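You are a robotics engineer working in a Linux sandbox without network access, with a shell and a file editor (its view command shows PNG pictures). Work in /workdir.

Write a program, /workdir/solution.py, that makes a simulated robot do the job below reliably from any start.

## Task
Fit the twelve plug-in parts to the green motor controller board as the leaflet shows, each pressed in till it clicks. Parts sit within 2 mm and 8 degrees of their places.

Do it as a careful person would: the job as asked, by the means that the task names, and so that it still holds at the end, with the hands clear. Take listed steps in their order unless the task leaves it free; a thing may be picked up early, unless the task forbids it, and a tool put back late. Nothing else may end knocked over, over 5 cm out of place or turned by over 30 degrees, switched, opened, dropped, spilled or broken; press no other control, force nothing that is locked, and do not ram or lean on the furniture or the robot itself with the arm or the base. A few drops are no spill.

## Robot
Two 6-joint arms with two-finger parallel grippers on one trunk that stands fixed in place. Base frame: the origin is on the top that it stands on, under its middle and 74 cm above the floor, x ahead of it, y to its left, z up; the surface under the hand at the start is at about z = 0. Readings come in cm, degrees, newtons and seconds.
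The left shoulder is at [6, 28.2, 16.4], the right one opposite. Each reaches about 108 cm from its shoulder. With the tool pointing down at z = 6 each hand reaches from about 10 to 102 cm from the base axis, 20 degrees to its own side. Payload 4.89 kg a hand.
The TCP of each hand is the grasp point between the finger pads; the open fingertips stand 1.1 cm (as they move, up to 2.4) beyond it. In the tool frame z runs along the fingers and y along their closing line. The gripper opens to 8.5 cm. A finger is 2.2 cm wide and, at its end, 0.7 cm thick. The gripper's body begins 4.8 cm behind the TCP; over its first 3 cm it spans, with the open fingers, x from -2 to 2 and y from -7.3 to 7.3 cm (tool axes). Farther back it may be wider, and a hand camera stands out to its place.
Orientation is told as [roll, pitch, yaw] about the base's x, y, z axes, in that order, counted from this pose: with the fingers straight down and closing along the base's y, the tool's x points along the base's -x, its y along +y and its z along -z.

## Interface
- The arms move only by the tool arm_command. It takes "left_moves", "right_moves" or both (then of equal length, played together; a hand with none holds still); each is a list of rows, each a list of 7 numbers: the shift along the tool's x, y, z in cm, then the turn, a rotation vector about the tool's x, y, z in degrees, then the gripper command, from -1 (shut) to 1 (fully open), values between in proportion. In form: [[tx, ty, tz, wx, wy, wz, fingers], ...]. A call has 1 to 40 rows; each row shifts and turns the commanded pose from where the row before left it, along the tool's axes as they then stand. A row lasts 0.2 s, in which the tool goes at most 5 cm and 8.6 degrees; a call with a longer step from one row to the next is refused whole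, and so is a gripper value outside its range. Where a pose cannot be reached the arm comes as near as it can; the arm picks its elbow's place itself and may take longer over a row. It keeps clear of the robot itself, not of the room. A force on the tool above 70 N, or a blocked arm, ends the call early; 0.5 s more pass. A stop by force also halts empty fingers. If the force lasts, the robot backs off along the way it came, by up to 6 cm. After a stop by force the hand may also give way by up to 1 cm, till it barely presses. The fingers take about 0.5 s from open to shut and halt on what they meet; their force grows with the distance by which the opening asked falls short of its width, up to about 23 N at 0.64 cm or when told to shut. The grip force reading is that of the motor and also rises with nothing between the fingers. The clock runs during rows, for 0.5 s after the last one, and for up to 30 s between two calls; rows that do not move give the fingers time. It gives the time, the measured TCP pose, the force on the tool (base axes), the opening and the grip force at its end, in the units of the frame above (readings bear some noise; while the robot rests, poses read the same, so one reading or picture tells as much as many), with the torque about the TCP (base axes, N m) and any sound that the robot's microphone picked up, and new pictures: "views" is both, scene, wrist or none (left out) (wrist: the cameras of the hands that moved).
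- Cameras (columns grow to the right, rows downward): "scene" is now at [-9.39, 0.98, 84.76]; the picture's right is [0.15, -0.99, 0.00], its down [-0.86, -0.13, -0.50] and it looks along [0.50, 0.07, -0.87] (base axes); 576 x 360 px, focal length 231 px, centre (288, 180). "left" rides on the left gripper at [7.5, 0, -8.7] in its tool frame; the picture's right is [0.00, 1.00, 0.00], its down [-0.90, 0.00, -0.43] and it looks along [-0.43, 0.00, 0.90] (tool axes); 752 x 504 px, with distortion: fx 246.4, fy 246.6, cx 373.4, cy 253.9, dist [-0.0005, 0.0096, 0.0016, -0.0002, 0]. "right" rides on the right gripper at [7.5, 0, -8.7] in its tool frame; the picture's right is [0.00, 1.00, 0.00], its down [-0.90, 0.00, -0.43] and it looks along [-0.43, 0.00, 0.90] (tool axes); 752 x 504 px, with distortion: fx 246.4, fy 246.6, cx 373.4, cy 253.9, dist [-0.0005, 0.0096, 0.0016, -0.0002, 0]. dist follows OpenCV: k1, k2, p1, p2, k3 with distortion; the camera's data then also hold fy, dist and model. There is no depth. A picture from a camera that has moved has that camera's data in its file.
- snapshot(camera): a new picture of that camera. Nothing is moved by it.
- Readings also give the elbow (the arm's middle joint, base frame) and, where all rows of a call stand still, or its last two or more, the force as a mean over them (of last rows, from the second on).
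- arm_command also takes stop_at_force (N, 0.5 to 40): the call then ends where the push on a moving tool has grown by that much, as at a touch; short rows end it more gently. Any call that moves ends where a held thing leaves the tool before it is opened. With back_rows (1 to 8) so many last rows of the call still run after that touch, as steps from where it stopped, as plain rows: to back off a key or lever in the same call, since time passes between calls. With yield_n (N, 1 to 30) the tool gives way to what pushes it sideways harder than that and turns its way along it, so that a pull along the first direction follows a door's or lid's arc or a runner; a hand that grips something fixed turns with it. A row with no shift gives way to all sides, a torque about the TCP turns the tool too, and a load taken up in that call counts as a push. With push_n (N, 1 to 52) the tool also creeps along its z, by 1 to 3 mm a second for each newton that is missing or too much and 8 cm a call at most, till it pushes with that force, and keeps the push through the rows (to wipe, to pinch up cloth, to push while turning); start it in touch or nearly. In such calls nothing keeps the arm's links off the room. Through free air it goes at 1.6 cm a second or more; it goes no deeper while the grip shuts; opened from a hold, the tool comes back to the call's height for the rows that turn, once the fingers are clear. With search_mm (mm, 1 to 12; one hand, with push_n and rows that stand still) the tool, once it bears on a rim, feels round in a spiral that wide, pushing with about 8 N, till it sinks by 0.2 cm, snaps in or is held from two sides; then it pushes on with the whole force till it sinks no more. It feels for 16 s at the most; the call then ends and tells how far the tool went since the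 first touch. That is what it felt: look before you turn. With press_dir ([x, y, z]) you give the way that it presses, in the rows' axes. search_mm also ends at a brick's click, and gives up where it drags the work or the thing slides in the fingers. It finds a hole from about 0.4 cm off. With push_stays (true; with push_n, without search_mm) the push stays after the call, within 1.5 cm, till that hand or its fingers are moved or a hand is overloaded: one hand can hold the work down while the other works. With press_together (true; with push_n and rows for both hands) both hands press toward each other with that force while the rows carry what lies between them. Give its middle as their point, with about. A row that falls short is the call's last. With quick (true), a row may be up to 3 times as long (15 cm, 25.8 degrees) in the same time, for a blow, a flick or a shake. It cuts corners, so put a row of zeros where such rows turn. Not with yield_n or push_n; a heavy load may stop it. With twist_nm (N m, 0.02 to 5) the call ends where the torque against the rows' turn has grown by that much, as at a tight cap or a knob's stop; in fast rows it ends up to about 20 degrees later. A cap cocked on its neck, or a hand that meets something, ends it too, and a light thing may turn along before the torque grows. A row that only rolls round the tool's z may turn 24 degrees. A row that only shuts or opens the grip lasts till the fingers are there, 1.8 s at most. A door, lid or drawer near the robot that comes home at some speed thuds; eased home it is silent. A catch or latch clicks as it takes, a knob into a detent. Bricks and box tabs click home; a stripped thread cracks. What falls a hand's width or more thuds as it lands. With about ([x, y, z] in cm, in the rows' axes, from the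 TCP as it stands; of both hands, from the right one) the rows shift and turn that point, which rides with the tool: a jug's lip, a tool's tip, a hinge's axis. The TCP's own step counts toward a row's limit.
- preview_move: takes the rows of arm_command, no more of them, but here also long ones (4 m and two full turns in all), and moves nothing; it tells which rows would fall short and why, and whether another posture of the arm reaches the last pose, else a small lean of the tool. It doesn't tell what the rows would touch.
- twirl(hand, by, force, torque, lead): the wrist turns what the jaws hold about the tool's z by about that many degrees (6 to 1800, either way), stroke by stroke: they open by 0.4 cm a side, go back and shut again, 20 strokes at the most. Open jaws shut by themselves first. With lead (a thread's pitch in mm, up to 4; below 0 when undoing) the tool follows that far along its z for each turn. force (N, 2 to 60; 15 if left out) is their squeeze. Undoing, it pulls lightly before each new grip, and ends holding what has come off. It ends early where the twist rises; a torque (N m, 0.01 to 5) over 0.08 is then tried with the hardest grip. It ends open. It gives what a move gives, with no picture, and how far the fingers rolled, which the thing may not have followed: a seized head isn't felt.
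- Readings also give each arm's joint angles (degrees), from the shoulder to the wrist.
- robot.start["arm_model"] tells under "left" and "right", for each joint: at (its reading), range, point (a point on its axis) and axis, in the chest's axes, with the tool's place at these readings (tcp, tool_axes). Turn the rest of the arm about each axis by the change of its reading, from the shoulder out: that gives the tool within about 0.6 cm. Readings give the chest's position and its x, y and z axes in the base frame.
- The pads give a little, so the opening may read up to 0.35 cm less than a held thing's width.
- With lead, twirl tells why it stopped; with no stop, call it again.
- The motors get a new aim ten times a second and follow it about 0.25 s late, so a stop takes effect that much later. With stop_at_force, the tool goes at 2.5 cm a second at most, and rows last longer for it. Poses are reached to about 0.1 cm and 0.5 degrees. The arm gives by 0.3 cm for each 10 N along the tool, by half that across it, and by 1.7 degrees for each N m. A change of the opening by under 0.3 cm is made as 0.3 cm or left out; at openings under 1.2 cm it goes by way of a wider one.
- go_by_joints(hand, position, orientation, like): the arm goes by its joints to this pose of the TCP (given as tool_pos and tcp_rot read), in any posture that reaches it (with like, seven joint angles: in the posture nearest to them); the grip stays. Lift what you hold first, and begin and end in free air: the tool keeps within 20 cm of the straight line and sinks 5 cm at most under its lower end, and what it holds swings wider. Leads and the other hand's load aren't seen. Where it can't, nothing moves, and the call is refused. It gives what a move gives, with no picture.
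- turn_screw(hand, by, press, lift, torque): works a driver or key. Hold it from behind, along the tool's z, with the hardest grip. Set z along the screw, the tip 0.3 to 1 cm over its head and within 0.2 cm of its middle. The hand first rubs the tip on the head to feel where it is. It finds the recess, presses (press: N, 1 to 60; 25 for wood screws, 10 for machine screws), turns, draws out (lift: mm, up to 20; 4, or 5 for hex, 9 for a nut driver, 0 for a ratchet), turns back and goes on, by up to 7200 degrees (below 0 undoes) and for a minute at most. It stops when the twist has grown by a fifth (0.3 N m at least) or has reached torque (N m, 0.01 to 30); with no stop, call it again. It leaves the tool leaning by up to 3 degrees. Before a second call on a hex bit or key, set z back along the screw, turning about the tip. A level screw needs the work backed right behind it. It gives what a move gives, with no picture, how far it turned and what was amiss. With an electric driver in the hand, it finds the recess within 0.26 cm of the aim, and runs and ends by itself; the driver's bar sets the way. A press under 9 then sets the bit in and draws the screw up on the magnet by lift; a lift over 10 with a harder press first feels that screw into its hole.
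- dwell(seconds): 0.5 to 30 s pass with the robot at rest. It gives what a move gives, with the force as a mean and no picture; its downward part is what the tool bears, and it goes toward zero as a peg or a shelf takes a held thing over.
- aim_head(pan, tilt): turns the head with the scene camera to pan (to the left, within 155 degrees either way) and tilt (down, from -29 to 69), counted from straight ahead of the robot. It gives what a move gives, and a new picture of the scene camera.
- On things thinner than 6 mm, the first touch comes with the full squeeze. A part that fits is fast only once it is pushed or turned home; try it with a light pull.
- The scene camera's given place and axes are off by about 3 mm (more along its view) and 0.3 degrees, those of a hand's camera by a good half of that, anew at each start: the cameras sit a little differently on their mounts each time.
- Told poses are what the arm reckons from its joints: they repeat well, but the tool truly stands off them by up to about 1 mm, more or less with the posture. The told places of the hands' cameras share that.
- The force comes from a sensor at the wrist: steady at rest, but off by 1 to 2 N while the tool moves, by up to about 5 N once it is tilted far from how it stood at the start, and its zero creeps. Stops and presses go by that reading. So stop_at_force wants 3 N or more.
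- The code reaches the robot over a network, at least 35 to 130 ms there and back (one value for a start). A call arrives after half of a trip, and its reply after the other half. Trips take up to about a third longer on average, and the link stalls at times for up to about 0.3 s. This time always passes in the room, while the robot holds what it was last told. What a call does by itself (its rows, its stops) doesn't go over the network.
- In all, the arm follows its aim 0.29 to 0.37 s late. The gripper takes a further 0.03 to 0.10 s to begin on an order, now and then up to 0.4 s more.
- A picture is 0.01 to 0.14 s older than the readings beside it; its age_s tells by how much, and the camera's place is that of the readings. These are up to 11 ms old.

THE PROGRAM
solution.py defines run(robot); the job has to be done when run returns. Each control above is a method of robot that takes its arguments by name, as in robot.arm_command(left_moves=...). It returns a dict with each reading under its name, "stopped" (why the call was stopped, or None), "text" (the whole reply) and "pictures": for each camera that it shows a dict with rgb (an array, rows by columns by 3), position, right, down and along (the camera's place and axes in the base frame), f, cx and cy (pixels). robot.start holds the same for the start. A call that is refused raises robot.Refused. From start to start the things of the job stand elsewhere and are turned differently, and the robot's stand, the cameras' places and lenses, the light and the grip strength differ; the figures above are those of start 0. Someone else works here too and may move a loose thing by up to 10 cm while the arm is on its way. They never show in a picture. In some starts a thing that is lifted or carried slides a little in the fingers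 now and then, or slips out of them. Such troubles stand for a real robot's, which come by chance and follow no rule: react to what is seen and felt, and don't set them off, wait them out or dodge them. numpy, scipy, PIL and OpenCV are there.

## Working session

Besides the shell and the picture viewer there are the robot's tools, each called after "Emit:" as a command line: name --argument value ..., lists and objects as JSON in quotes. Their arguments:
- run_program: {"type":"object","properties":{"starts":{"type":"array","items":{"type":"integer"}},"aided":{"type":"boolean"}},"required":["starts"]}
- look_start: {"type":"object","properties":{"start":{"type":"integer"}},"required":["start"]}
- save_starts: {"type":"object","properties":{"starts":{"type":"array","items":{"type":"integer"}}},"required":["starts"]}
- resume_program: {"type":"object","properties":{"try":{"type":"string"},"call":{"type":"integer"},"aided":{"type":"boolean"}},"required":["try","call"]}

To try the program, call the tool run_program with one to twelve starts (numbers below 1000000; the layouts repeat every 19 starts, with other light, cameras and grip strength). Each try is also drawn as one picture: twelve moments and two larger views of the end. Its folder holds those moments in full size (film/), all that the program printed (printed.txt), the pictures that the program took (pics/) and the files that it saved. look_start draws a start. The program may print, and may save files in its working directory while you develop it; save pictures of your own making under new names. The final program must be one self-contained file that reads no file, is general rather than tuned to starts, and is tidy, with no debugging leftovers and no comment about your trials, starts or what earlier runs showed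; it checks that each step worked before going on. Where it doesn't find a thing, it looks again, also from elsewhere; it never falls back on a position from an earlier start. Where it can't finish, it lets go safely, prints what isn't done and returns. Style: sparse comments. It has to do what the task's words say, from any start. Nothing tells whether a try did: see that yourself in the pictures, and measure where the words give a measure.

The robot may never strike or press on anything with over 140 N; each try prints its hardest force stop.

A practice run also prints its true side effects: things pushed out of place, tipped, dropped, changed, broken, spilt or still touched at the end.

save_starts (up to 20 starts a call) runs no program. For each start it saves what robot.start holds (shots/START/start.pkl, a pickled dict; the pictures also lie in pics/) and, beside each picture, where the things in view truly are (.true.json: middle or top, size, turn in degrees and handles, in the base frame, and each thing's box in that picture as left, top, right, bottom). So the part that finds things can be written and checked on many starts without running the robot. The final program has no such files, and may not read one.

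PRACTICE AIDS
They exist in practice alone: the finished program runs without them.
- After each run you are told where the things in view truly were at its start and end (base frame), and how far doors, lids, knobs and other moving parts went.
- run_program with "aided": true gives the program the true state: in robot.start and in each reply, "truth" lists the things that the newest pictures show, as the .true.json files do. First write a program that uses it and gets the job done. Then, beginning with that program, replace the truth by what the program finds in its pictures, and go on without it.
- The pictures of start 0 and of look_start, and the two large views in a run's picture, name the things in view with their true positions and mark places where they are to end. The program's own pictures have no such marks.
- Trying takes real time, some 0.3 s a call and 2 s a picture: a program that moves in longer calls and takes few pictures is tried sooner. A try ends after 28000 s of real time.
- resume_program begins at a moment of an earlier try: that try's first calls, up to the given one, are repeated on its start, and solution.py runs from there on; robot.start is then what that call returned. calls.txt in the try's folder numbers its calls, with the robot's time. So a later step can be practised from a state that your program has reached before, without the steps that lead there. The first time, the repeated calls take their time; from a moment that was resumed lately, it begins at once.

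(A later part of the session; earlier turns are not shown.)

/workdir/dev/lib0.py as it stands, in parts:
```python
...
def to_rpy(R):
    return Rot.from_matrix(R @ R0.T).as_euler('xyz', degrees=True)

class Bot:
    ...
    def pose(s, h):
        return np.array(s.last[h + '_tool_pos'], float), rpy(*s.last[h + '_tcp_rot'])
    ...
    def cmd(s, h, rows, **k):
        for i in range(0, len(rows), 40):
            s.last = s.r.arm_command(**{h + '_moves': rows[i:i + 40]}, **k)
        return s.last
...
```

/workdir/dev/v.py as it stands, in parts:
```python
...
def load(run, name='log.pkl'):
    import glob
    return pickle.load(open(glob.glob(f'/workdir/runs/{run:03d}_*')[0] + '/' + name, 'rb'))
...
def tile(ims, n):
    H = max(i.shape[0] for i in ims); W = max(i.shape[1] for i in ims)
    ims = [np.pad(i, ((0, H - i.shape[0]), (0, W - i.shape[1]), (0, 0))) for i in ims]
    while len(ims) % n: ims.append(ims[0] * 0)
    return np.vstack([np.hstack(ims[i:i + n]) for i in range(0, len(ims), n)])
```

Emit:
run_program --starts '[0]' --aided true

```text
start 0: the program ran to its end; ended at 12 s after 15 calls; force stops 0; side effects: none; picture: runs/006_start0/film.png
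truly, at the start (base frame, cm): green terminal block middle [50.9, 3.6, 0.7], turned 44.0 degrees; orange terminal block middle [44.2, 28.6, 0.7], turned -98.0 degrees; pink fuse middle [26.3, 30.6, 0.7], turned -111.0 degrees; yellow fuse middle [36.0, -30.4, 0.7], turned 143.0 degrees; white relay middle [48.3, 19.9, 1.1], turned -148.0 degrees; white relay middle [24.3, -6.0, 1.1], turned 97.0 degrees; purple motor driver middle [20.2, -22.4, 1.1], turned 134.0 degrees; purple motor driver middle [23.4, 35.5, 1.1], turned 108.0 degrees; blue processor module middle [47.0, -33.9, 0.8], turned 17.0 degrees; red display module middle [35.8, 24.9, 0.9], turned 78.0 degrees; black knob middle [25.7, -28.1, 0.9], turned 109.0 degrees; leaflet middle [64.5, 3.2, 13.3], turned -91.0 degrees
truly, at the end (base frame, cm): green terminal block middle [50.9, 3.6, 0.7], turned 44.0 degrees; orange terminal block middle [44.2, 28.6, 0.7], turned -98.0 degrees; grey terminal block middle [20.4, 18.5, 0.7], turned -28.0 degrees; yellow fuse middle [36.0, -30.4, 0.7], turned 143.0 degrees; white relay middle [48.3, 19.9, 1.1], turned -148.0 degrees; white relay middle [24.3, -6.0, 1.1], turned 97.0 degrees; purple motor driver middle [20.2, -22.4, 1.1], turned 134.0 degrees; blue processor module middle [47.0, -33.9, 0.8], turned 17.0 degrees; red display module middle [35.8, 24.9, 0.9], turned 78.0 degrees; black knob middle [25.7, -28.1, 0.9], turned 109.0 degrees; leaflet middle [64.5, 3.2, 13.3], turned -91.0 degrees
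] -> [19.51, -23.75, 5.97] [0.0, 0.0, -0.1] None 6.5
time_s: 6.5
left_tool_pos: [44.99, 39.97, 29.96]
left_tcp_rot: [0.0, 0.0, 0.0]
left_wrist_force: [0.0, -0.2, 0.0]
left_moment: [0.02, -0.03, 0.0]
left_width: 8.52
left_gripper_force: 0.0
left_joint angles: [-17.1, -17.0, 0.0, 111.2, 94.2, 90.0, -17.1]
left_elbow: [-5.71, 37.72, 56.99]
right_tool_pos: [19.51, -23.75, 5.97]
right_tcp_rot: [0.0, 0.0, -0.1]
right_wrist_force: [-0.3, -0.3, 0.5]
right_moment: [0.06, -0.05, -0.01]
right_width: 8.52
right_gripper_force: 0.0
right_joint angles: [17.4, -36.1, 0.0, 157.7, 121.7, 90.0, 17.5]
right_elbow: [-18.11, -48.8, 50.8]
right hand out of reach, approached as far as the arm can: row 6 (row 6: the arm would meet the robot's body; short by 3.6 cm and 0.0 degrees)
right joints allow a turn about the tool's z of: [150.0, 0.0]
chest position: [-0.0, 0.01, 16.41]
chest axes: [[1.0, -0.0001, 0.0], [0.0001, 1.0, 0.0], [0.0, 0.0, 1.0]]
head pan, tilt: [8.4, 59.9]
right [ 40 -20  15] [0. 0. 0.] -> [39.98, -19.94, 15.05] [-0.1, 0.2, 0.0] None 8.4
time_s: 10.3
left_tool_pos: [44.98, 40.01, 29.96]
left_tcp_rot: [0.0, 0.0, 0.0]
left_wrist_force: [0.3, 0.0, -0.1]
left_moment: [-0.02, 0.01, 0.0]
left_width: 8.52
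left_gripper_force: 0.1
left_joint angles: [-17.2, -17.0, 0.0, 111.2, 94.2, 90.0, -17.1]
left_elbow: [-5.71, 37.72, 56.99]
right_tool_pos: [19.94, 10.01, 15.01]
right_tcp_rot: [0.0, 0.3, 90.0]
right_wrist_force: [-0.4, -0.9, 0.0]
right_moment: [0.14, -0.06, 0.0]
right_width: 8.52
right_gripper_force: 0.1
right_joint angles: [60.6, 10.8, 0.0, 108.1, 118.5, 90.1, -29.4]
right_elbow: [9.31, -34.68, 58.21]
chest position: [-0.0, 0.01, 16.41]
chest axes: [[1.0, 0.0, 0.0], [0.0, 1.0, 0.0], [0.0, 0.0, 1.0]]
head pan, tilt: [8.4, 59.9]
time_s: 12.1
left_tool_pos: [45.01, 39.97, 29.96]
left_tcp_rot: [-0.1, 0.0, 0.0]
left_wrist_force: [0.3, -0.2, 0.1]
left_moment: [0.01, 0.01, -0.01]
left_width: 8.52
left_gripper_force: 0.1
left_joint angles: [-17.1, -17.0, 0.0, 111.2, 94.2, 90.0, -17.1]
left_elbow: [-5.71, 37.72, 56.99]
right_tool_pos: [40.01, -20.03, 25.04]
right_tcp_rot: [0.3, 0.2, -0.1]
right_wrist_force: [-0.5, -0.1, 0.8]
right_moment: [0.01, -0.06, -0.01]
right_width: 8.52
right_gripper_force: 0.1
right_joint angles: [13.3, -13.7, 0.0, 116.1, 102.3, 89.7, 13.4]
right_elbow: [-3.98, -43.62, 57.7]
chest position: [0.01, 0.01, 16.41]
chest axes: [[1.0, -0.0001, 0.0], [0.0001, 1.0, 0.0], [0.0, 0.0, 1.0]]
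head pan, tilt: [8.4, 59.9]
refused it found no way there; nothing moved
```

```bash
cd /workdir; cut -c1-900 runs/006*/printed.txt | grep -v '^left_\|^chest\|^head' | head -40
```

```text
left [45 40 30] [0. 0. 0.] -> [44.96, 40.0, 29.95] [-0.2, -0.2, 0.0] None 1.8
right [ 40 -20   6] [0. 0. 0.] -> [40.01, -19.99, 5.99] [-0.1, 0.0, -0.1] None 3.8
[[30, -20, 6]] 0.07 dict_keys(['stopped', 'every row is in reach', 'truth', 'pictures']) every row is in reach 

[[20.2, -22.4, 8], [20.2, -22.4, 2.9]] 0.08 dict_keys(['stopped', 'right hand would fall short', 'truth', 'pictures']) right hand would fall short: row 2 (row 2: the arm would meet the robot's body; short by 0.9 cm and 0.0 degrees; no clear posture reaches the last pose from here; it does with the tool turned by [-10.0, 11.0, 0.0] degrees about the base axes) 

[[10, -30, 3]] 0.11 dict_keys(['stopped', 'right hand would fall short', 'truth', 'pictures']) right hand would fall short: row 1 (row 1: the arm would meet the robot's body; short by 13.9 cm and 0.0 degrees; no clear posture reaches the last pose from here) 

[[2, 0, 6]] 0.1 dict_keys(['stopped', 'right hand would fall short', 'truth', 'pictures']) right hand would fall short: row 1 (row 1: the arm would meet the robot's body; short by 6.6 cm and 0.0 degrees; no clear posture reaches the last pose from here) 

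[[30, 20, 6], [6, 30, 3]] 0.13 dict_keys(['stopped', 'right hand would fall short', 'truth', 'pictures']) right hand would fall short: row 2 (row 2: the arm would meet the other arm; short by 21.5 cm and 0.0 degrees; no clear posture reaches the last pose from here) 

[[45, 40, 20]] 0.12 dict_keys(['stopped', 'right hand would fall short', 'truth', 'pictures']) right hand would fall short: row 1 (row 1: the arm would meet the other arm; short by 11.4 cm and 0.0 degrees; no clear posture reaches the last pose from here; it does with the tool turned by [21.0, -21.0, 0.0] degrees about the base axes) 

[[40, -20, 6], [40, -20, 6]] 0.09 dict_keys(['stopped', 'right hand would fall short', 'truth', 'pictures']) right hand would fall short: row 2 (row 2: joint 6 at its end (1 is at the shoulder); short by 0.2 cm and 31.0 degrees; another posture of the arm reaches the last pose) 

[[40, -20, -3]] 0.07 dict_keys(['stopped', 'every row is in reach', 'truth', 'pictures']) every row is in reach 

right [ 12 -25   6] [0. 0. 0.] -> [19.51, -23.75, 5.97] [0.0, 0.0, -0.1] None 6.5
time_s: 6.5
right_tool_pos: [19.51, -23.75, 5.97]
right_tcp_rot: [0.0, 0.0, -0.1]
right_wrist_force: [-0.3, -0.3, 0.5]
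right_moment: [0.06, -0.05, -0.01]
right_width: 8.52
right_gripper_force: 0.0
right_joint angles: [17.4, -36.1, 0.0, 157.7, 121.7, 90.0, 17.5]
right_elbow: [-18.11, -48.8, 50.8]
right hand out of reach, approached as far as the arm can: row 6 (row 6: the arm would meet the robot's body; short by 3.6 cm and 0.0 degrees)
right joints allow a turn about the tool's z of: [150.0, 0.0]
right [ 40 -20  15] [0. 0. 0.] -> [39.98, -19.94, 15.05] [-0.1, 0.2, 0.0] None 8.4
time_s: 10.3
right_tool_pos: [19.94, 10.01, 15.01]
right_tcp_rot: [0.0, 0.3, 90.0]
right_wrist_force: [-0.4, -0.9, 0.0]
right_moment: [0.14, -0.06, 0.0]
right_width: 8.52
right_gripper_force: 0.1
right_joint angles: [60.6, 10.8, 0.0, 108.1, 118.5, 90.1, -29.4]
right_elbow: [9.31, -34.68, 58.21]
```

```bash
cd /workdir/dev; cat > p0_geo.py <<'EOF'
"""Fits the twelve plug-in parts to the motor controller board, in the leaflet's order.

Lengths are in cm, angles in degrees, poses are 4x4 matrices in the base frame.
"""
import itertools
import math

import cv2
import numpy as np
from scipy.spatial.transform import Rotation

# ---------------------------------------------------------------- poses

X, Y, Z = np.eye(3)
HANDS = ('left', 'right')
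DOWN = np.diag([-1.0, 1.0, -1.0, 1.0])


def unit(v):
    return v / np.maximum(np.linalg.norm(v, axis=-1, keepdims=True), 1e-9)


def shift(x=0.0, y=0.0, z=0.0):
    T = np.eye(4)
    T[:3, 3] = x, y, z
    return T


def turn(axis, degrees=1.0):
    T = np.eye(4)
    T[:3, :3] = cv2.Rodrigues(np.radians(np.asarray(axis, float) * degrees))[0]
    return T


def frame(x, y, z, origin):
    T = np.eye(4)
    T[:3] = np.column_stack([x, y, z, origin])
    return T


def inv(T):
    return frame(*T[:3, :3], -T[:3, 3] @ T[:3, :3])


def apply(T, points):
    return np.asarray(points, float) @ T[:3, :3].T + T[:3, 3]


def nudge(v):
    return shift(*v[:3]) @ turn(v[3:6])


def rotvec(T):
    return Rotation.from_matrix(T[:3, :3]).as_rotvec(degrees=True)


def gap(A, B, at=(0, 0, 0)):
    """Distance and angle between two poses."""
    return np.linalg.norm(apply(A, at) - apply(B, at)), np.linalg.norm(rotvec(inv(A) @ B))


def wrap(degrees):
    return (degrees + 180) % 360 - 180


def heading(v):
    return math.degrees(math.atan2(v[1], v[0]))


def tool_pose(position, yaw=0.0, pitch=0.0):
    return shift(*position) @ turn(Z, yaw) @ turn(Y, pitch) @ DOWN

EOF
cat > p3_kin.py <<'EOF'
# ---------------------------------------------------------------- the arms' geometry

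SIDE = {'left': -1, 'right': 1}
SHOULDER_HEIGHT, UPPER_ARM, FOREARM, WRIST_OFFSET, WRIST, HAND = 16.4, 42.5, 39.2, 13.4, 10.0, 24.2
JOINT_RANGE = np.array([[-170, 170], [-95, 112], [2, 164], [-66, 273], [20, 160], [-175, 175]])


def arm_base(hand):
    return np.array([6.0, -42.0 * SIDE[hand], 0.0])


def arm_axes(hand, q1):
    a = SIDE[hand] * q1
    zero = np.zeros_like(a)
    return np.stack([np.cos(a), np.sin(a), zero], -1), SIDE[hand] * np.stack([-np.sin(a), np.cos(a), zero], -1)


def forward(hand, joints):
    """Tool poses and the arm's skeleton for rows of joint angles."""
    q = np.radians(np.atleast_2d(joints))
    ahead, inward = arm_axes(hand, q[:, 0])

    def leaning(a):
        return np.sin(a)[:, None] * ahead + np.cos(a)[:, None] * Z

    shoulder = arm_base(hand) + SHOULDER_HEIGHT * Z + 0 * ahead
    elbow = shoulder + UPPER_ARM * leaning(q[:, 1])
    wrist = elbow + FOREARM * leaning(q[:, 1] + q[:, 2])
    pitch = q[:, 1] + q[:, 2] - q[:, 3]
    link = leaning(pitch + np.pi / 2)
    z = np.cos(q[:, 4:5]) * inward - np.sin(q[:, 4:5]) * leaning(pitch)
    x = -np.cos(q[:, 5:]) * link - np.sin(SIDE[hand] * q[:, 5:]) * np.cross(z, link)
    T = np.tile(np.eye(4), (len(q), 1, 1))
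    T[:, :3] = np.stack([x, np.cross(z, x), z, wrist + WRIST_OFFSET * inward + WRIST * link + HAND * z], -1)
    return T, (shoulder, elbow, wrist, inward, link)


def inverse(hand, poses):
    """Joint angles for tool poses; NaN where there are none."""
    T = np.asarray(poses).reshape(-1, 4, 4)
    x, z = T[:, :3, 0], T[:, :3, 2]
    w = T[:, :3, 3] - HAND * z - arm_base(hand) - SHOULDER_HEIGHT * Z
    with np.errstate(invalid='ignore'):
        q1 = SIDE[hand] * np.arctan2(w[:, 1], w[:, 0]) - np.arcsin(WRIST_OFFSET / np.hypot(w[:, 0], w[:, 1]))
        ahead, inward = arm_axes(hand, q1)
        link = unit(np.cross(z, inward)) * SIDE[hand]
        w = w - WRIST * link
        out, up = (w * ahead).sum(1), w[:, 2]
        q3 = np.arccos((out ** 2 + up ** 2 - UPPER_ARM ** 2 - FOREARM ** 2) / (2 * UPPER_ARM * FOREARM))
        q2 = np.arctan2(out, up) - np.arctan2(FOREARM * np.sin(q3), UPPER_ARM + FOREARM * np.cos(q3))
        q4 = q2 + q3 - np.arctan2(-link[:, 2], (link * ahead).sum(1))
        q5 = np.arccos((z * inward).sum(1))
        q6 = SIDE[hand] * np.arctan2(-(x * np.cross(z, link)).sum(1), -(x * link).sum(1))
    return np.degrees(np.column_stack([q1, q2, q3, q4, q5, q6]))

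EOF
python3 - <<'EOF'
exec(open('p0_geo.py').read()); exec(open('p3_kin.py').read())
import pickle
for i in (0,1,4,8):
    d=pickle.load(open(f'../shots/{i}/start.pkl','rb'))
    for h in HANDS:
        q=np.delete(d[h+'_joint angles'],2); T,_=forward(h,q)
        print(T[0,:3,3].round(2),d[h+'_tool_pos'],Rotation.from_matrix((T[0]@DOWN)[:3,:3]).as_euler('xyz',degrees=True).round(1),d[h+'_tcp_rot'],abs(inverse(h,T)-q).max())
q=[46.0, 30.8, 84.3, 154.6, 123.6, 33.6];T,_=forward('right',q);print(T[0,:3,3],Rotation.from_matrix((T[0]@DOWN)[:3,:3]).as_euler('xyz',degrees=True),inverse('right',T),inverse('left',forward('left',q)[0]))
EOF
cat > e6.py <<'EOF'
import re, time
def run(robot):
    b = Bot(robot); rng = np.random.default_rng(0); out = []
    def T_of(h):
        p, R = b.pose(h); T = np.eye(4); T[:3, :3] = R; T[:3, 3] = p; return T
    def goq(h, q):
        T = forward(h, q)[0][0]
        b.last = robot.go_by_joints(hand=h, position=T[:3, 3].tolist(), orientation=to_rpy(T[:3, :3]).tolist(), like=[q[0], q[1], 0, *q[2:]])
        print(h, q, b.last[h + '_joint angles'])
    def row(A, B, g):
        D = inv(A) @ B
        return [*map(float, D[:3, 3]), *map(float, rotvec(D)), g]
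    for h, o, qo, g, n in (('right', 'left', [-60, -20, 95, 75, 90, 0], -0.3, 700), ('right', 'left', [-20, -20, 110, 90, 90, 0], 1, 500), ('left', 'right', [-110, -20, 95, 75, 90, 0], -0.3, 700), ('left', 'right', [10, -20, 110, 90, 90, 0], -0.3, 400)):
        goq(o, qo); goq(h, [10, -5, 125, 120, 90, 0])
        b.cmd(h, [[0] * 6 + [g]] * 3)
        T0 = T_of(h); s = SIDE[h]
        for i in range(n):
            yaw = rng.uniform(-150, 150) + s * 25; pitch = rng.choice([0, 0, 45, -45, rng.uniform(-50, 50)]); z = rng.choice([3, 3, 6, 12, 20])
            a = np.array([rng.uniform(32, 42), rng.uniform(-20, 20), z])
            c = np.array([rng.uniform(-8, 12), rng.uniform(-50, 50), z])
            A = tool_pose(a, yaw, pitch); C = tool_pose(c, yaw, pitch)
            H = tool_pose([45, -s * 15, 15], yaw / 2, 0)
            r = robot.preview_move(**{h + '_moves': [row(T0, H, g), row(H, A, g), row(A, C, g)]})
            out.append((h, qo, g, A, C, r['text']))
    pickle.dump(out, open('prev.pkl', 'wb'))
EOF
cat lib0.py p0_geo.py p3_kin.py e6.py > ../solution.py
```

```text
[63.1  28.4  25.84] [63.13, 28.4, 25.82] [-0. -0.  0.] [0.0, 0.0, 0.0] 1.4210854715202004e-14
[ 54.5  -24.74  28.22] [54.48, -24.73, 28.19] [ 0.   0.  -0.1] [0.0, 0.0, -0.1] 1.4210854715202004e-14
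[38.5  -4.96 35.48] [38.53, -4.98, 35.41] [-0.1 -0.   0.1] [-0.1, 0.0, 0.1] 1.2434497875801753e-14
[ 44.58 -52.74  33.34] [44.57, -52.76, 33.26] [-0.1 -0.1  0. ] [0.0, 0.0, 0.0] 3.552713678800501e-15
[61.23 50.99 27.9 ] [61.28, 50.96, 27.93] [-0.   0.1 -0. ] [0.0, 0.0, 0.0] 1.4210854715202004e-14
[ 55.14 -10.38  25.61] [55.14, -10.3, 25.62] [-0.   0.  -0.1] [0.1, 0.0, 0.0] 1.4210854715202004e-14
[55.91 -4.85 31.52] [55.92, -4.81, 31.44] [-0.1 -0.1 -0.1] [0.0, 0.0, -0.1] 1.4210854715202004e-14
[ 35.8  -51.74  30.82] [35.77, -51.75, 30.85] [-0.1 -0.1  0.2] [-0.1, -0.1, 0.2] 7.105427357601002e-15
[60.03705264 13.96841385 27.08455982] [ -0.32679806 -50.00558316   0.17904613] [[ 46.   30.8  84.3 154.6 123.6  33.6]] [[ 46.   30.8  84.3 154.6 123.6  33.6]]
```

Emit:
run_program --starts '[0]' --aided true

```text
start 0: the program ran to its end; ended at 248 s after 2312 calls; force stops 0; side effects: none; picture: runs/007_start0/film.png
truly, at the start (base frame, cm): green terminal block middle [50.9, 3.6, 0.7], turned 44.0 degrees; orange terminal block middle [44.2, 28.6, 0.7], turned -98.0 degrees; pink fuse middle [26.3, 30.6, 0.7], turned -111.0 degrees; yellow fuse middle [36.0, -30.4, 0.7], turned 143.0 degrees; white relay middle [48.3, 19.9, 1.1], turned -148.0 degrees; white relay middle [24.3, -6.0, 1.1], turned 97.0 degrees; purple motor driver middle [20.2, -22.4, 1.1], turned 134.0 degrees; purple motor driver middle [23.4, 35.5, 1.1], turned 108.0 degrees; blue processor module middle [47.0, -33.9, 0.8], turned 17.0 degrees; red display module middle [35.8, 24.9, 0.9], turned 78.0 degrees; black knob middle [25.7, -28.1, 0.9], turned 109.0 degrees; leaflet middle [64.5, 3.2, 13.3], turned -91.0 degrees
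truly, at the end (base frame, cm): green terminal block middle [50.9, 3.6, 0.7], turned 44.0 degrees; orange terminal block middle [44.2, 28.6, 0.7], turned -98.0 degrees; grey terminal block middle [20.4, 18.5, 0.7], turned -28.0 degrees; pink fuse middle [26.3, 30.6, 0.7], turned -111.0 degrees; yellow fuse middle [36.0, -30.4, 0.7], turned 143.0 degrees; white relay middle [48.3, 19.9, 1.1], turned -148.0 degrees; white relay middle [24.3, -6.0, 1.1], turned 97.0 degrees; purple motor driver middle [20.2, -22.4, 1.1], turned 134.0 degrees; purple motor driver middle [23.4, 35.5, 1.1], turned 108.0 degrees; blue processor module middle [47.0, -33.9, 0.8], turned 17.0 degrees; red display module middle [35.8, 24.9, 0.9], turned 78.0 degrees; black knob middle [25.7, -28.1, 0.9], turned 109.0 degrees; leaflet middle [64.5, 3.2, 13.3], turned -91.0 degrees
left [-60, -20, 95, 75, 90, 0] [-60.2, -20.1, 0.0, 95.0, 75.0, 89.8, -0.4]
right [10, -5, 125, 120, 90, 0] [10.0, -5.1, 0.0, 125.2, 120.3, 90.1, 0.0]
left [-20, -20, 110, 90, 90, 0] [-19.9, -20.0, 0.0, 110.0, 89.9, 90.0, 0.1]
right [10, -5, 125, 120, 90, 0] [10.0, -5.0, 0.0, 125.1, 120.2, 90.1, 0.0]
right [-110, -20, 95, 75, 90, 0] [-110.1, -20.1, 0.0, 95.1, 75.1, 90.0, -0.1]
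left [10, -5, 125, 120, 90, 0] [10.1, -5.0, 0.0, 125.0, 120.1, 90.2, 0.2]
right [10, -20, 110, 90, 90, 0] [9.9, -20.1, 0.0, 110.1, 90.0, 89.9, 0.1]
left [10, -5, 125, 120, 90, 0] [10.1, -5.1, 0.0, 125.1, 120.2, 90.0, 0.2]
```

```bash
cd /workdir/dev; cat > colfit.py <<'EOF'
exec(open('p0_geo.py').read()); exec(open('p3_kin.py').read())
import pickle,re,collections
D=pickle.load(open('../runs/007_start0/prev.pkl','rb'))
cnt=collections.Counter(); S=[]
for h,qo,g,A,C,t in D:
    m=re.search(r'\(row (\d): ([^;]*); short by ([\d.]+) cm and ([\d.]+)',t)
    if not m: cnt['ok']+=1; S.append((h,qo,g,C,'ok')); continue
    cnt[m[1],m[2]]+=1
    if m[1]=='3' and float(m[4])<.5:
        B=C.copy(); B[:3,3]+=unit(A[:3,3]-C[:3,3])*float(m[3]); S.append((h,qo,g,B,m[2]))
        B=B.copy(); B[:3,3]+=unit(A[:3,3]-C[:3,3])*1.0; S.append((h,qo,g,B,'ok'))
def segs(h,q):
    T,(sh,el,wr,inw,link)=forward(h,q)
    tp=lambda *p:T[:,:3,:3]@np.array(p,float)+T[:,:3,3]
    w2=wr+13.4*inw; w3=w2+10*link
    return dict(base=(sh-14*Z,sh+0*Z),shoulder=(sh,sh+15.8*inw),upper=(sh+13.8*inw,el+13.8*inw),elbow=(el+15.8*inw,el+1*inw),fore=(el+.7*inw,wr+.7*inw),
      w1=(wr-1*inw,wr+13.4*inw),w2=(w2-2*link,w3),w3=(tp(0,0,-26),tp(0,0,-8)),cam=(tp(8,0,-9.8),tp(8,0,-9.8)),fing=(tp(0,-4,-4),tp(0,4,-4)),tip=(tp(0,0,-4),tp(0,0,1.5)))
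def sd(a,b):
    t=np.linspace(0,1,25)[:,None]
    P=a[0][:,None]*(1-t)+a[1][:,None]*t; d=(b[1]-b[0])[:,None]; 
    u=np.clip(((P-b[0][:,None])*d).sum(-1)/np.maximum((d*d).sum(-1),1e-9),0,1)
    return np.linalg.norm(P-b[0][:,None]-u[...,None]*d,axis=-1).min(1)
if __name__=='__main__':
    print(cnt)
    R=collections.defaultdict(list); lab=[]
    for h,qo,g,B,w in S:
        a=segs(h,inverse(h,B)); o=segs('left' if h=='right' else 'right',qo); lab.append(w)
        for k in ('fore','w1','w2','w3','cam','fing','tip'):
            for j in ('base','shoulder','upper'):
                if k=='fore' and j=='upper': continue
                R['own',k,j].append(sd(a[k],a[j])[0])
            for j in ('base','shoulder','upper','fore','w1','w2','w3'): R['oth',k,j].append(sd(a[k],o[j])[0])
        for k in a:
            R['post',k,'lo'].append(sd(a[k],(np.array([[0,0,0.]]),np.array([[0,0,8.]])))[0])
            R['post',k,'hi'].append(sd(a[k],(np.array([[0,0,8.]]),np.array([[-9,0,85.]])))[0])
        q=inverse(h,B)[0]; R['q','3',''].append(180-q[2])
    lab=np.array(lab); ok=np.array([l=='ok' for l in lab]); bd=np.array(['meet' in l for l in lab])
    allv=np.ones(len(lab))*99
    for k,v in R.items():
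        v=np.array(v); mn=np.nanmin(v[ok|bd]); n=(v[bd]<mn+.7).sum()
        if n>3: print(k,mn.round(1),n,np.sort(v[bd])[[3,10,30,60]].round(1))
        allv=np.minimum(allv,v-mn)
    print(np.percentile(allv[bd],[10,50,75,90,99]))
EOF
python3 colfit.py
```

```text
Counter({('3', "the arm would meet the robot's body"): 1129, ('3', 'the arm would meet the other arm'): 532, 'ok': 447, ('3', 'joint 6 at its end (1 is at the shoulder)'): 107, ('2', 'the arm would meet the other arm'): 59, ('2', "the arm would meet the robot's body"): 22, ('3', "the arm can't take that pose from this posture"): 3, ('2', 'joint 3 at its end (1 is at the shoulder)'): 1})
('own', 'fore', 'base') 14.3 79 [14.4 14.5 14.7 14.9]
('own', 'fore', 'shoulder') 14.4 89 [14.6 14.7 14.8 15. ]
('oth', 'fore', 'upper') 11.5 5 [11.8 13.9 21.5 23.5]
('own', 'w1', 'base') 14.3 79 [14.4 14.5 14.7 14.9]
('own', 'w1', 'shoulder') 14.4 89 [14.6 14.7 14.8 15. ]
('own', 'w1', 'upper') 13.3 99 [13.4 13.5 13.6 13.8]
('own', 'w2', 'base') 18.5 132 [18.5 18.6 18.7 18.8]
('own', 'w2', 'shoulder') 12.7 92 [12.8 12.9 13.1 13.3]
('own', 'w2', 'upper') 11.5 63 [11.6 11.7 11.9 12.2]
('oth', 'w2', 'base') 11.7 4 [12.3 14.6 18.  20.4]
('oth', 'w2', 'shoulder') 11.0 11 [11.1 11.6 12.2 13.4]
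('oth', 'w2', 'upper') 9.0 13 [ 9.3  9.6 10.4 11.2]
('oth', 'w2', 'w2') 16.1 4 [16.7 19.7 25.2 27.8]
('own', 'w3', 'base') 15.1 4 [15.4 16.1 17.2 18.5]
('own', 'w3', 'shoulder') 12.1 6 [12.3 13.3 14.  14.4]
('own', 'w3', 'upper') 13.2 28 [13.4 13.5 14.  14.7]
('oth', 'w3', 'base') 11.2 4 [11.9 13.1 14.1 15.5]
('oth', 'w3', 'shoulder') 10.1 11 [10.2 10.7 11.3 11.8]
('oth', 'w3', 'upper') 8.8 32 [ 8.9  9.1  9.5 10.7]
('own', 'cam', 'upper') 10.0 38 [10.1 10.3 10.6 11.3]
('oth', 'cam', 'base') 9.7 10 [10.  10.4 13.7 16.5]
('oth', 'cam', 'shoulder') 7.8 14 [7.9 8.4 8.8 9.5]
('oth', 'cam', 'upper') 6.6 4 [ 7.2  8.8 10.  10.4]
('own', 'fing', 'base') 10.2 6 [10.5 12.1 13.3 14.5]
('own', 'fing', 'shoulder') 8.9 6 [ 9.3  9.9 10.6 10.9]
('own', 'fing', 'upper') 9.8 11 [10.  10.5 11.  11.4]
('oth', 'fing', 'base') 9.6 6 [10.1 10.6 11.7 13. ]
('oth', 'fing', 'upper') 9.0 5 [ 9.6 10.1 10.9 11.9]
('oth', 'fing', 'fore') 32.4 4 [33.  33.7 35.5 38.7]
('oth', 'fing', 'w1') 33.5 4 [34.1 35.1 38.2 43.2]
('oth', 'fing', 'w2') 33.1 5 [33.3 34.5 37.4 42.5]
('own', 'tip', 'base') 9.5 6 [ 9.6 10.5 10.9 12.4]
('oth', 'tip', 'upper') 9.6 7 [10.1 10.5 12.  13.2]
('oth', 'tip', 'fore') 32.9 6 [33.4 33.9 36.4 39.9]
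('oth', 'tip', 'w2') 33.6 5 [34.2 35.4 38.9 43.7]
('post', 'base', 'lo') 42.4 1658 [42.4 42.4 42.4 42.4]
('post', 'base', 'hi') 42.4 1658 [42.4 42.4 42.4 42.4]
('post', 'shoulder', 'lo') 27.9 227 [27.9 27.9 27.9 28. ]
('post', 'shoulder', 'hi') 26.8 230 [26.8 26.8 26.8 26.8]
('post', 'fore', 'lo') 18.4 7 [18.8 19.2 20.3 22.3]
('post', 'w1', 'lo') 8.0 4 [ 8.6  9.2 12.3 15.3]
('post', 'w1', 'hi') 2.1 5 [2.4 3.1 4.2 5.2]
('post', 'w2', 'lo') 7.4 10 [ 7.6  8.3 11.7 13.1]
('post', 'w2', 'hi') 1.8 7 [1.9 2.8 3.5 4.1]
('post', 'cam', 'lo') 4.6 6 [4.8 5.6 6.6 8.2]
('post', 'cam', 'hi') 1.5 4 [2.1 2.7 3.4 4.9]
('post', 'fing', 'lo') 4.7 11 [5.  5.3 5.8 6.4]
('post', 'fing', 'hi') 2.0 5 [2.5 3.4 4.3 5.2]
('post', 'tip', 'lo') 4.0 5 [4.7 5.1 6.9 7.7]
('post', 'tip', 'hi') 2.9 5 [3.4 3.9 5.2 7.4]
('q', '3', '') 19.8 46 [20.  20.2 20.3 20.6]
[0. 0. 0. 0. 0.]
```

```bash
cd /workdir/dev; cat > colfit2.py <<'EOF'
exec(open('colfit.py').read().split("if __name__")[0])
from scipy.optimize import least_squares
G=collections.defaultdict(list)
for s in S:
    if s[4]=='ok' or 'meet' in s[4]: G[s[0],tuple(s[1])].append(s)
def sd(a,b):
    p,d=a[0],a[1]-a[0]; q,e=b[0],b[1]-b[0]; r=p-q
    dd=(d*d).sum(-1)+1e-9;ee=(e*e).sum(-1)+1e-9;de=(d*e).sum(-1);dr=(d*r).sum(-1);er=(e*r).sum(-1)
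    s=np.clip((de*er-dr*ee)/(dd*ee-de*de+1e-6),0,1); t=np.clip((de*s+er)/ee,0,1); s=np.clip((de*t-dr)/dd,0,1)
    return np.linalg.norm(r+s[...,None]*d-t[...,None]*e,axis=-1)
P0=dict(rbase=6.5,rsh=6,rup=5.5,rel=5.5,rfo=4,rw1=4.2,rw2=4.2,rw3=4,rcam=2,rfi=3,rtip=1.5,rbox=2,rfoot=7.5,own=3,osh=15,uplo=0,w1lo=-1,w1hi=13,w2lo=-2,camx=8,camz=-9.8,px0=0,px1=-8,rp=1.5,rpf=3.5,pz=5,fy=4,w3hi=-26)
def segs(h,q,p,g):
    T,(sh,el,wr,inw,link)=forward(h,q)
    tp=lambda *v:T[:,:3,:3]@np.array(v,float)+T[:,:3,3]
    w2=wr+13.4*inw; w3=w2+10*link
    fy=p['fy']-(1.5 if g<0 else 0)
    return dict(foot=(sh-16*Z,sh-15*Z,p['rfoot']),base=(sh-14*Z,sh+0*Z,p['rbase']),shoulder=(sh,sh+p['osh']*inw,p['rsh']),upper=(sh+13.8*inw,el+13.8*inw,p['rup']),elbow=(el+15.8*inw,el+1*inw,p['rel']),fore=(el+.7*inw,wr+.7*inw,p['rfo']),
      w1=(wr+p['w1lo']*inw,wr+p['w1hi']*inw,p['rw1']),w2=(w2+p['w2lo']*link,w3,p['rw2']),w3=(tp(0,0,p['w3hi']),tp(0,0,-8),p['rw3']),cam=(tp(p['camx'],0,p['camz']),tp(0,0,-12),p['rcam']),box=(tp(-3.5,0,-8),tp(-3.5,0,-10),p['rbox']),fing=(tp(0,-fy,-4),tp(0,fy,-4),p['rfi']),tip=(tp(0,0,-4),tp(0,0,1.5),p['rtip']))
Q={k:(inverse(k[0],np.array([s[3] for s in v])),np.array([s[4]=='ok' for s in v]),v[0][2]) for k,v in G.items()}
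def clear(p):
    out=[];OK=[];names=None
    for (h,qo),(q,ok,g) in Q.items():
        a=segs(h,q,p,g); o=segs('left' if h=='right' else 'right',qo,p,1); C={}
        post={'pf':(np.zeros((1,3)),np.array([[0,0,p['pz']]]),p['rpf']),'post':(np.array([[p['px0'],0,5]]),np.array([[p['px1'],0,60]]),p['rp'])}
        for k in ('fore','w1','w2','w3','cam','box','fing','tip'):
            for j in ('foot','base','shoulder','upper'):
                if not(k=='fore' and j=='upper'): C['own',k,j]=sd(a[k],a[j])-a[k][2]-a[j][2]-p['own']
            for j in ('foot','base','shoulder','upper','fore','w1','w2','w3'): C['oth',k,j]=sd(a[k],o[j])-a[k][2]-o[j][2]
        for k in a:
            for j in post: C['post',k,j]=sd(a[k],post[j])-a[k][2]-post[j][2]
        out.append(np.array(list(C.values())).T); OK.append(ok); names=list(C)
    return np.vstack(out),np.concatenate(OK),names
def res(v):
    c,ok,_=clear(dict(zip(P0,v))); c=c.min(1)
    return np.r_[np.where(ok,np.minimum(c,0),c-.3),(v-np.array(list(P0.values())))*.3]
o=least_squares(res,np.array(list(P0.values()),float),loss='soft_l1',f_scale=.5,max_nfev=25)
p=dict(zip(P0,o.x.round(1).tolist())); print(p)
c,ok,n=clear(p); m=c.min(1)
print('ok',np.percentile(m[ok],[0,1,5,25]).round(1),'bd',np.percentile(m[~ok],[1,5,25,50,75,95,99]).round(1))
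for i,k in collections.Counter(c[~ok].argmin(1)).most_common(22): print(n[i],k,np.percentile(m[~ok][c[~ok].argmin(1)==i],[10,50,90]).round(1))
EOF
python3 colfit2.py
```

```text
{'rbase': 6.2, 'rsh': 6.2, 'rup': 3.6, 'rel': 5.5, 'rfo': 4.8, 'rw1': 8.7, 'rw2': 5.8, 'rw3': 6.0, 'rcam': 3.7, 'rfi': 4.6, 'rtip': 3.8, 'rbox': 4.2, 'rfoot': 7.2, 'own': 0.0, 'osh': 14.4, 'uplo': -0.0, 'w1lo': 4.7, 'w1hi': 10.6, 'w2lo': -2.9, 'camx': 8.0, 'camz': -9.9, 'px0': 1.7, 'px1': -12.1, 'rp': -0.7, 'rpf': 3.6, 'pz': 0.9, 'fy': 5.5, 'w3hi': -27.3}
ok [-1.8 -0.4  0.1  0.9] bd [-1.1 -0.7  0.   0.3  0.6  1.5  3. ]
('own', 'w1', 'shoulder') 353 [-0.1  0.4  0.6]
('own', 'fing', 'shoulder') 153 [-0.7  0.3  0.9]
('oth', 'w3', 'shoulder') 98 [-0.5  0.3  1.4]
('oth', 'cam', 'shoulder') 98 [-0.3  0.2  0.9]
('oth', 'w3', 'upper') 93 [-0.9  0.1  3.5]
('oth', 'fing', 'shoulder') 81 [-0.8  0.5  1.6]
('post', 'w2', 'post') 78 [0.2 0.3 0.6]
('post', 'fing', 'post') 66 [-0.5  0.1  1.2]
('post', 'w3', 'post') 60 [0.1 0.3 0.5]
('own', 'cam', 'shoulder') 60 [0.2 0.4 0.9]
('post', 'fing', 'pf') 58 [0.1 0.3 0.6]
('post', 'cam', 'post') 49 [-0.   0.3  0.6]
('post', 'tip', 'pf') 39 [-0.9  0.4  1.4]
('oth', 'box', 'shoulder') 38 [-0.5  0.1  0.9]
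('post', 'w1', 'post') 38 [0.2 0.3 0.4]
('own', 'tip', 'shoulder') 36 [-1.1  0.5  0.9]
('oth', 'fing', 'base') 31 [-0.7  0.4  1.2]
('own', 'tip', 'foot') 29 [-0.5  0.1  1.2]
('own', 'box', 'shoulder') 19 [-0.2  0.5  0.7]
('oth', 'tip', 'shoulder') 18 [-0.3  0.2  1.3]
('oth', 'w3', 'w3') 17 [-1.1  0.7  1.7]
('oth', 'tip', 'foot') 15 [-0.7  0.   1. ]
```

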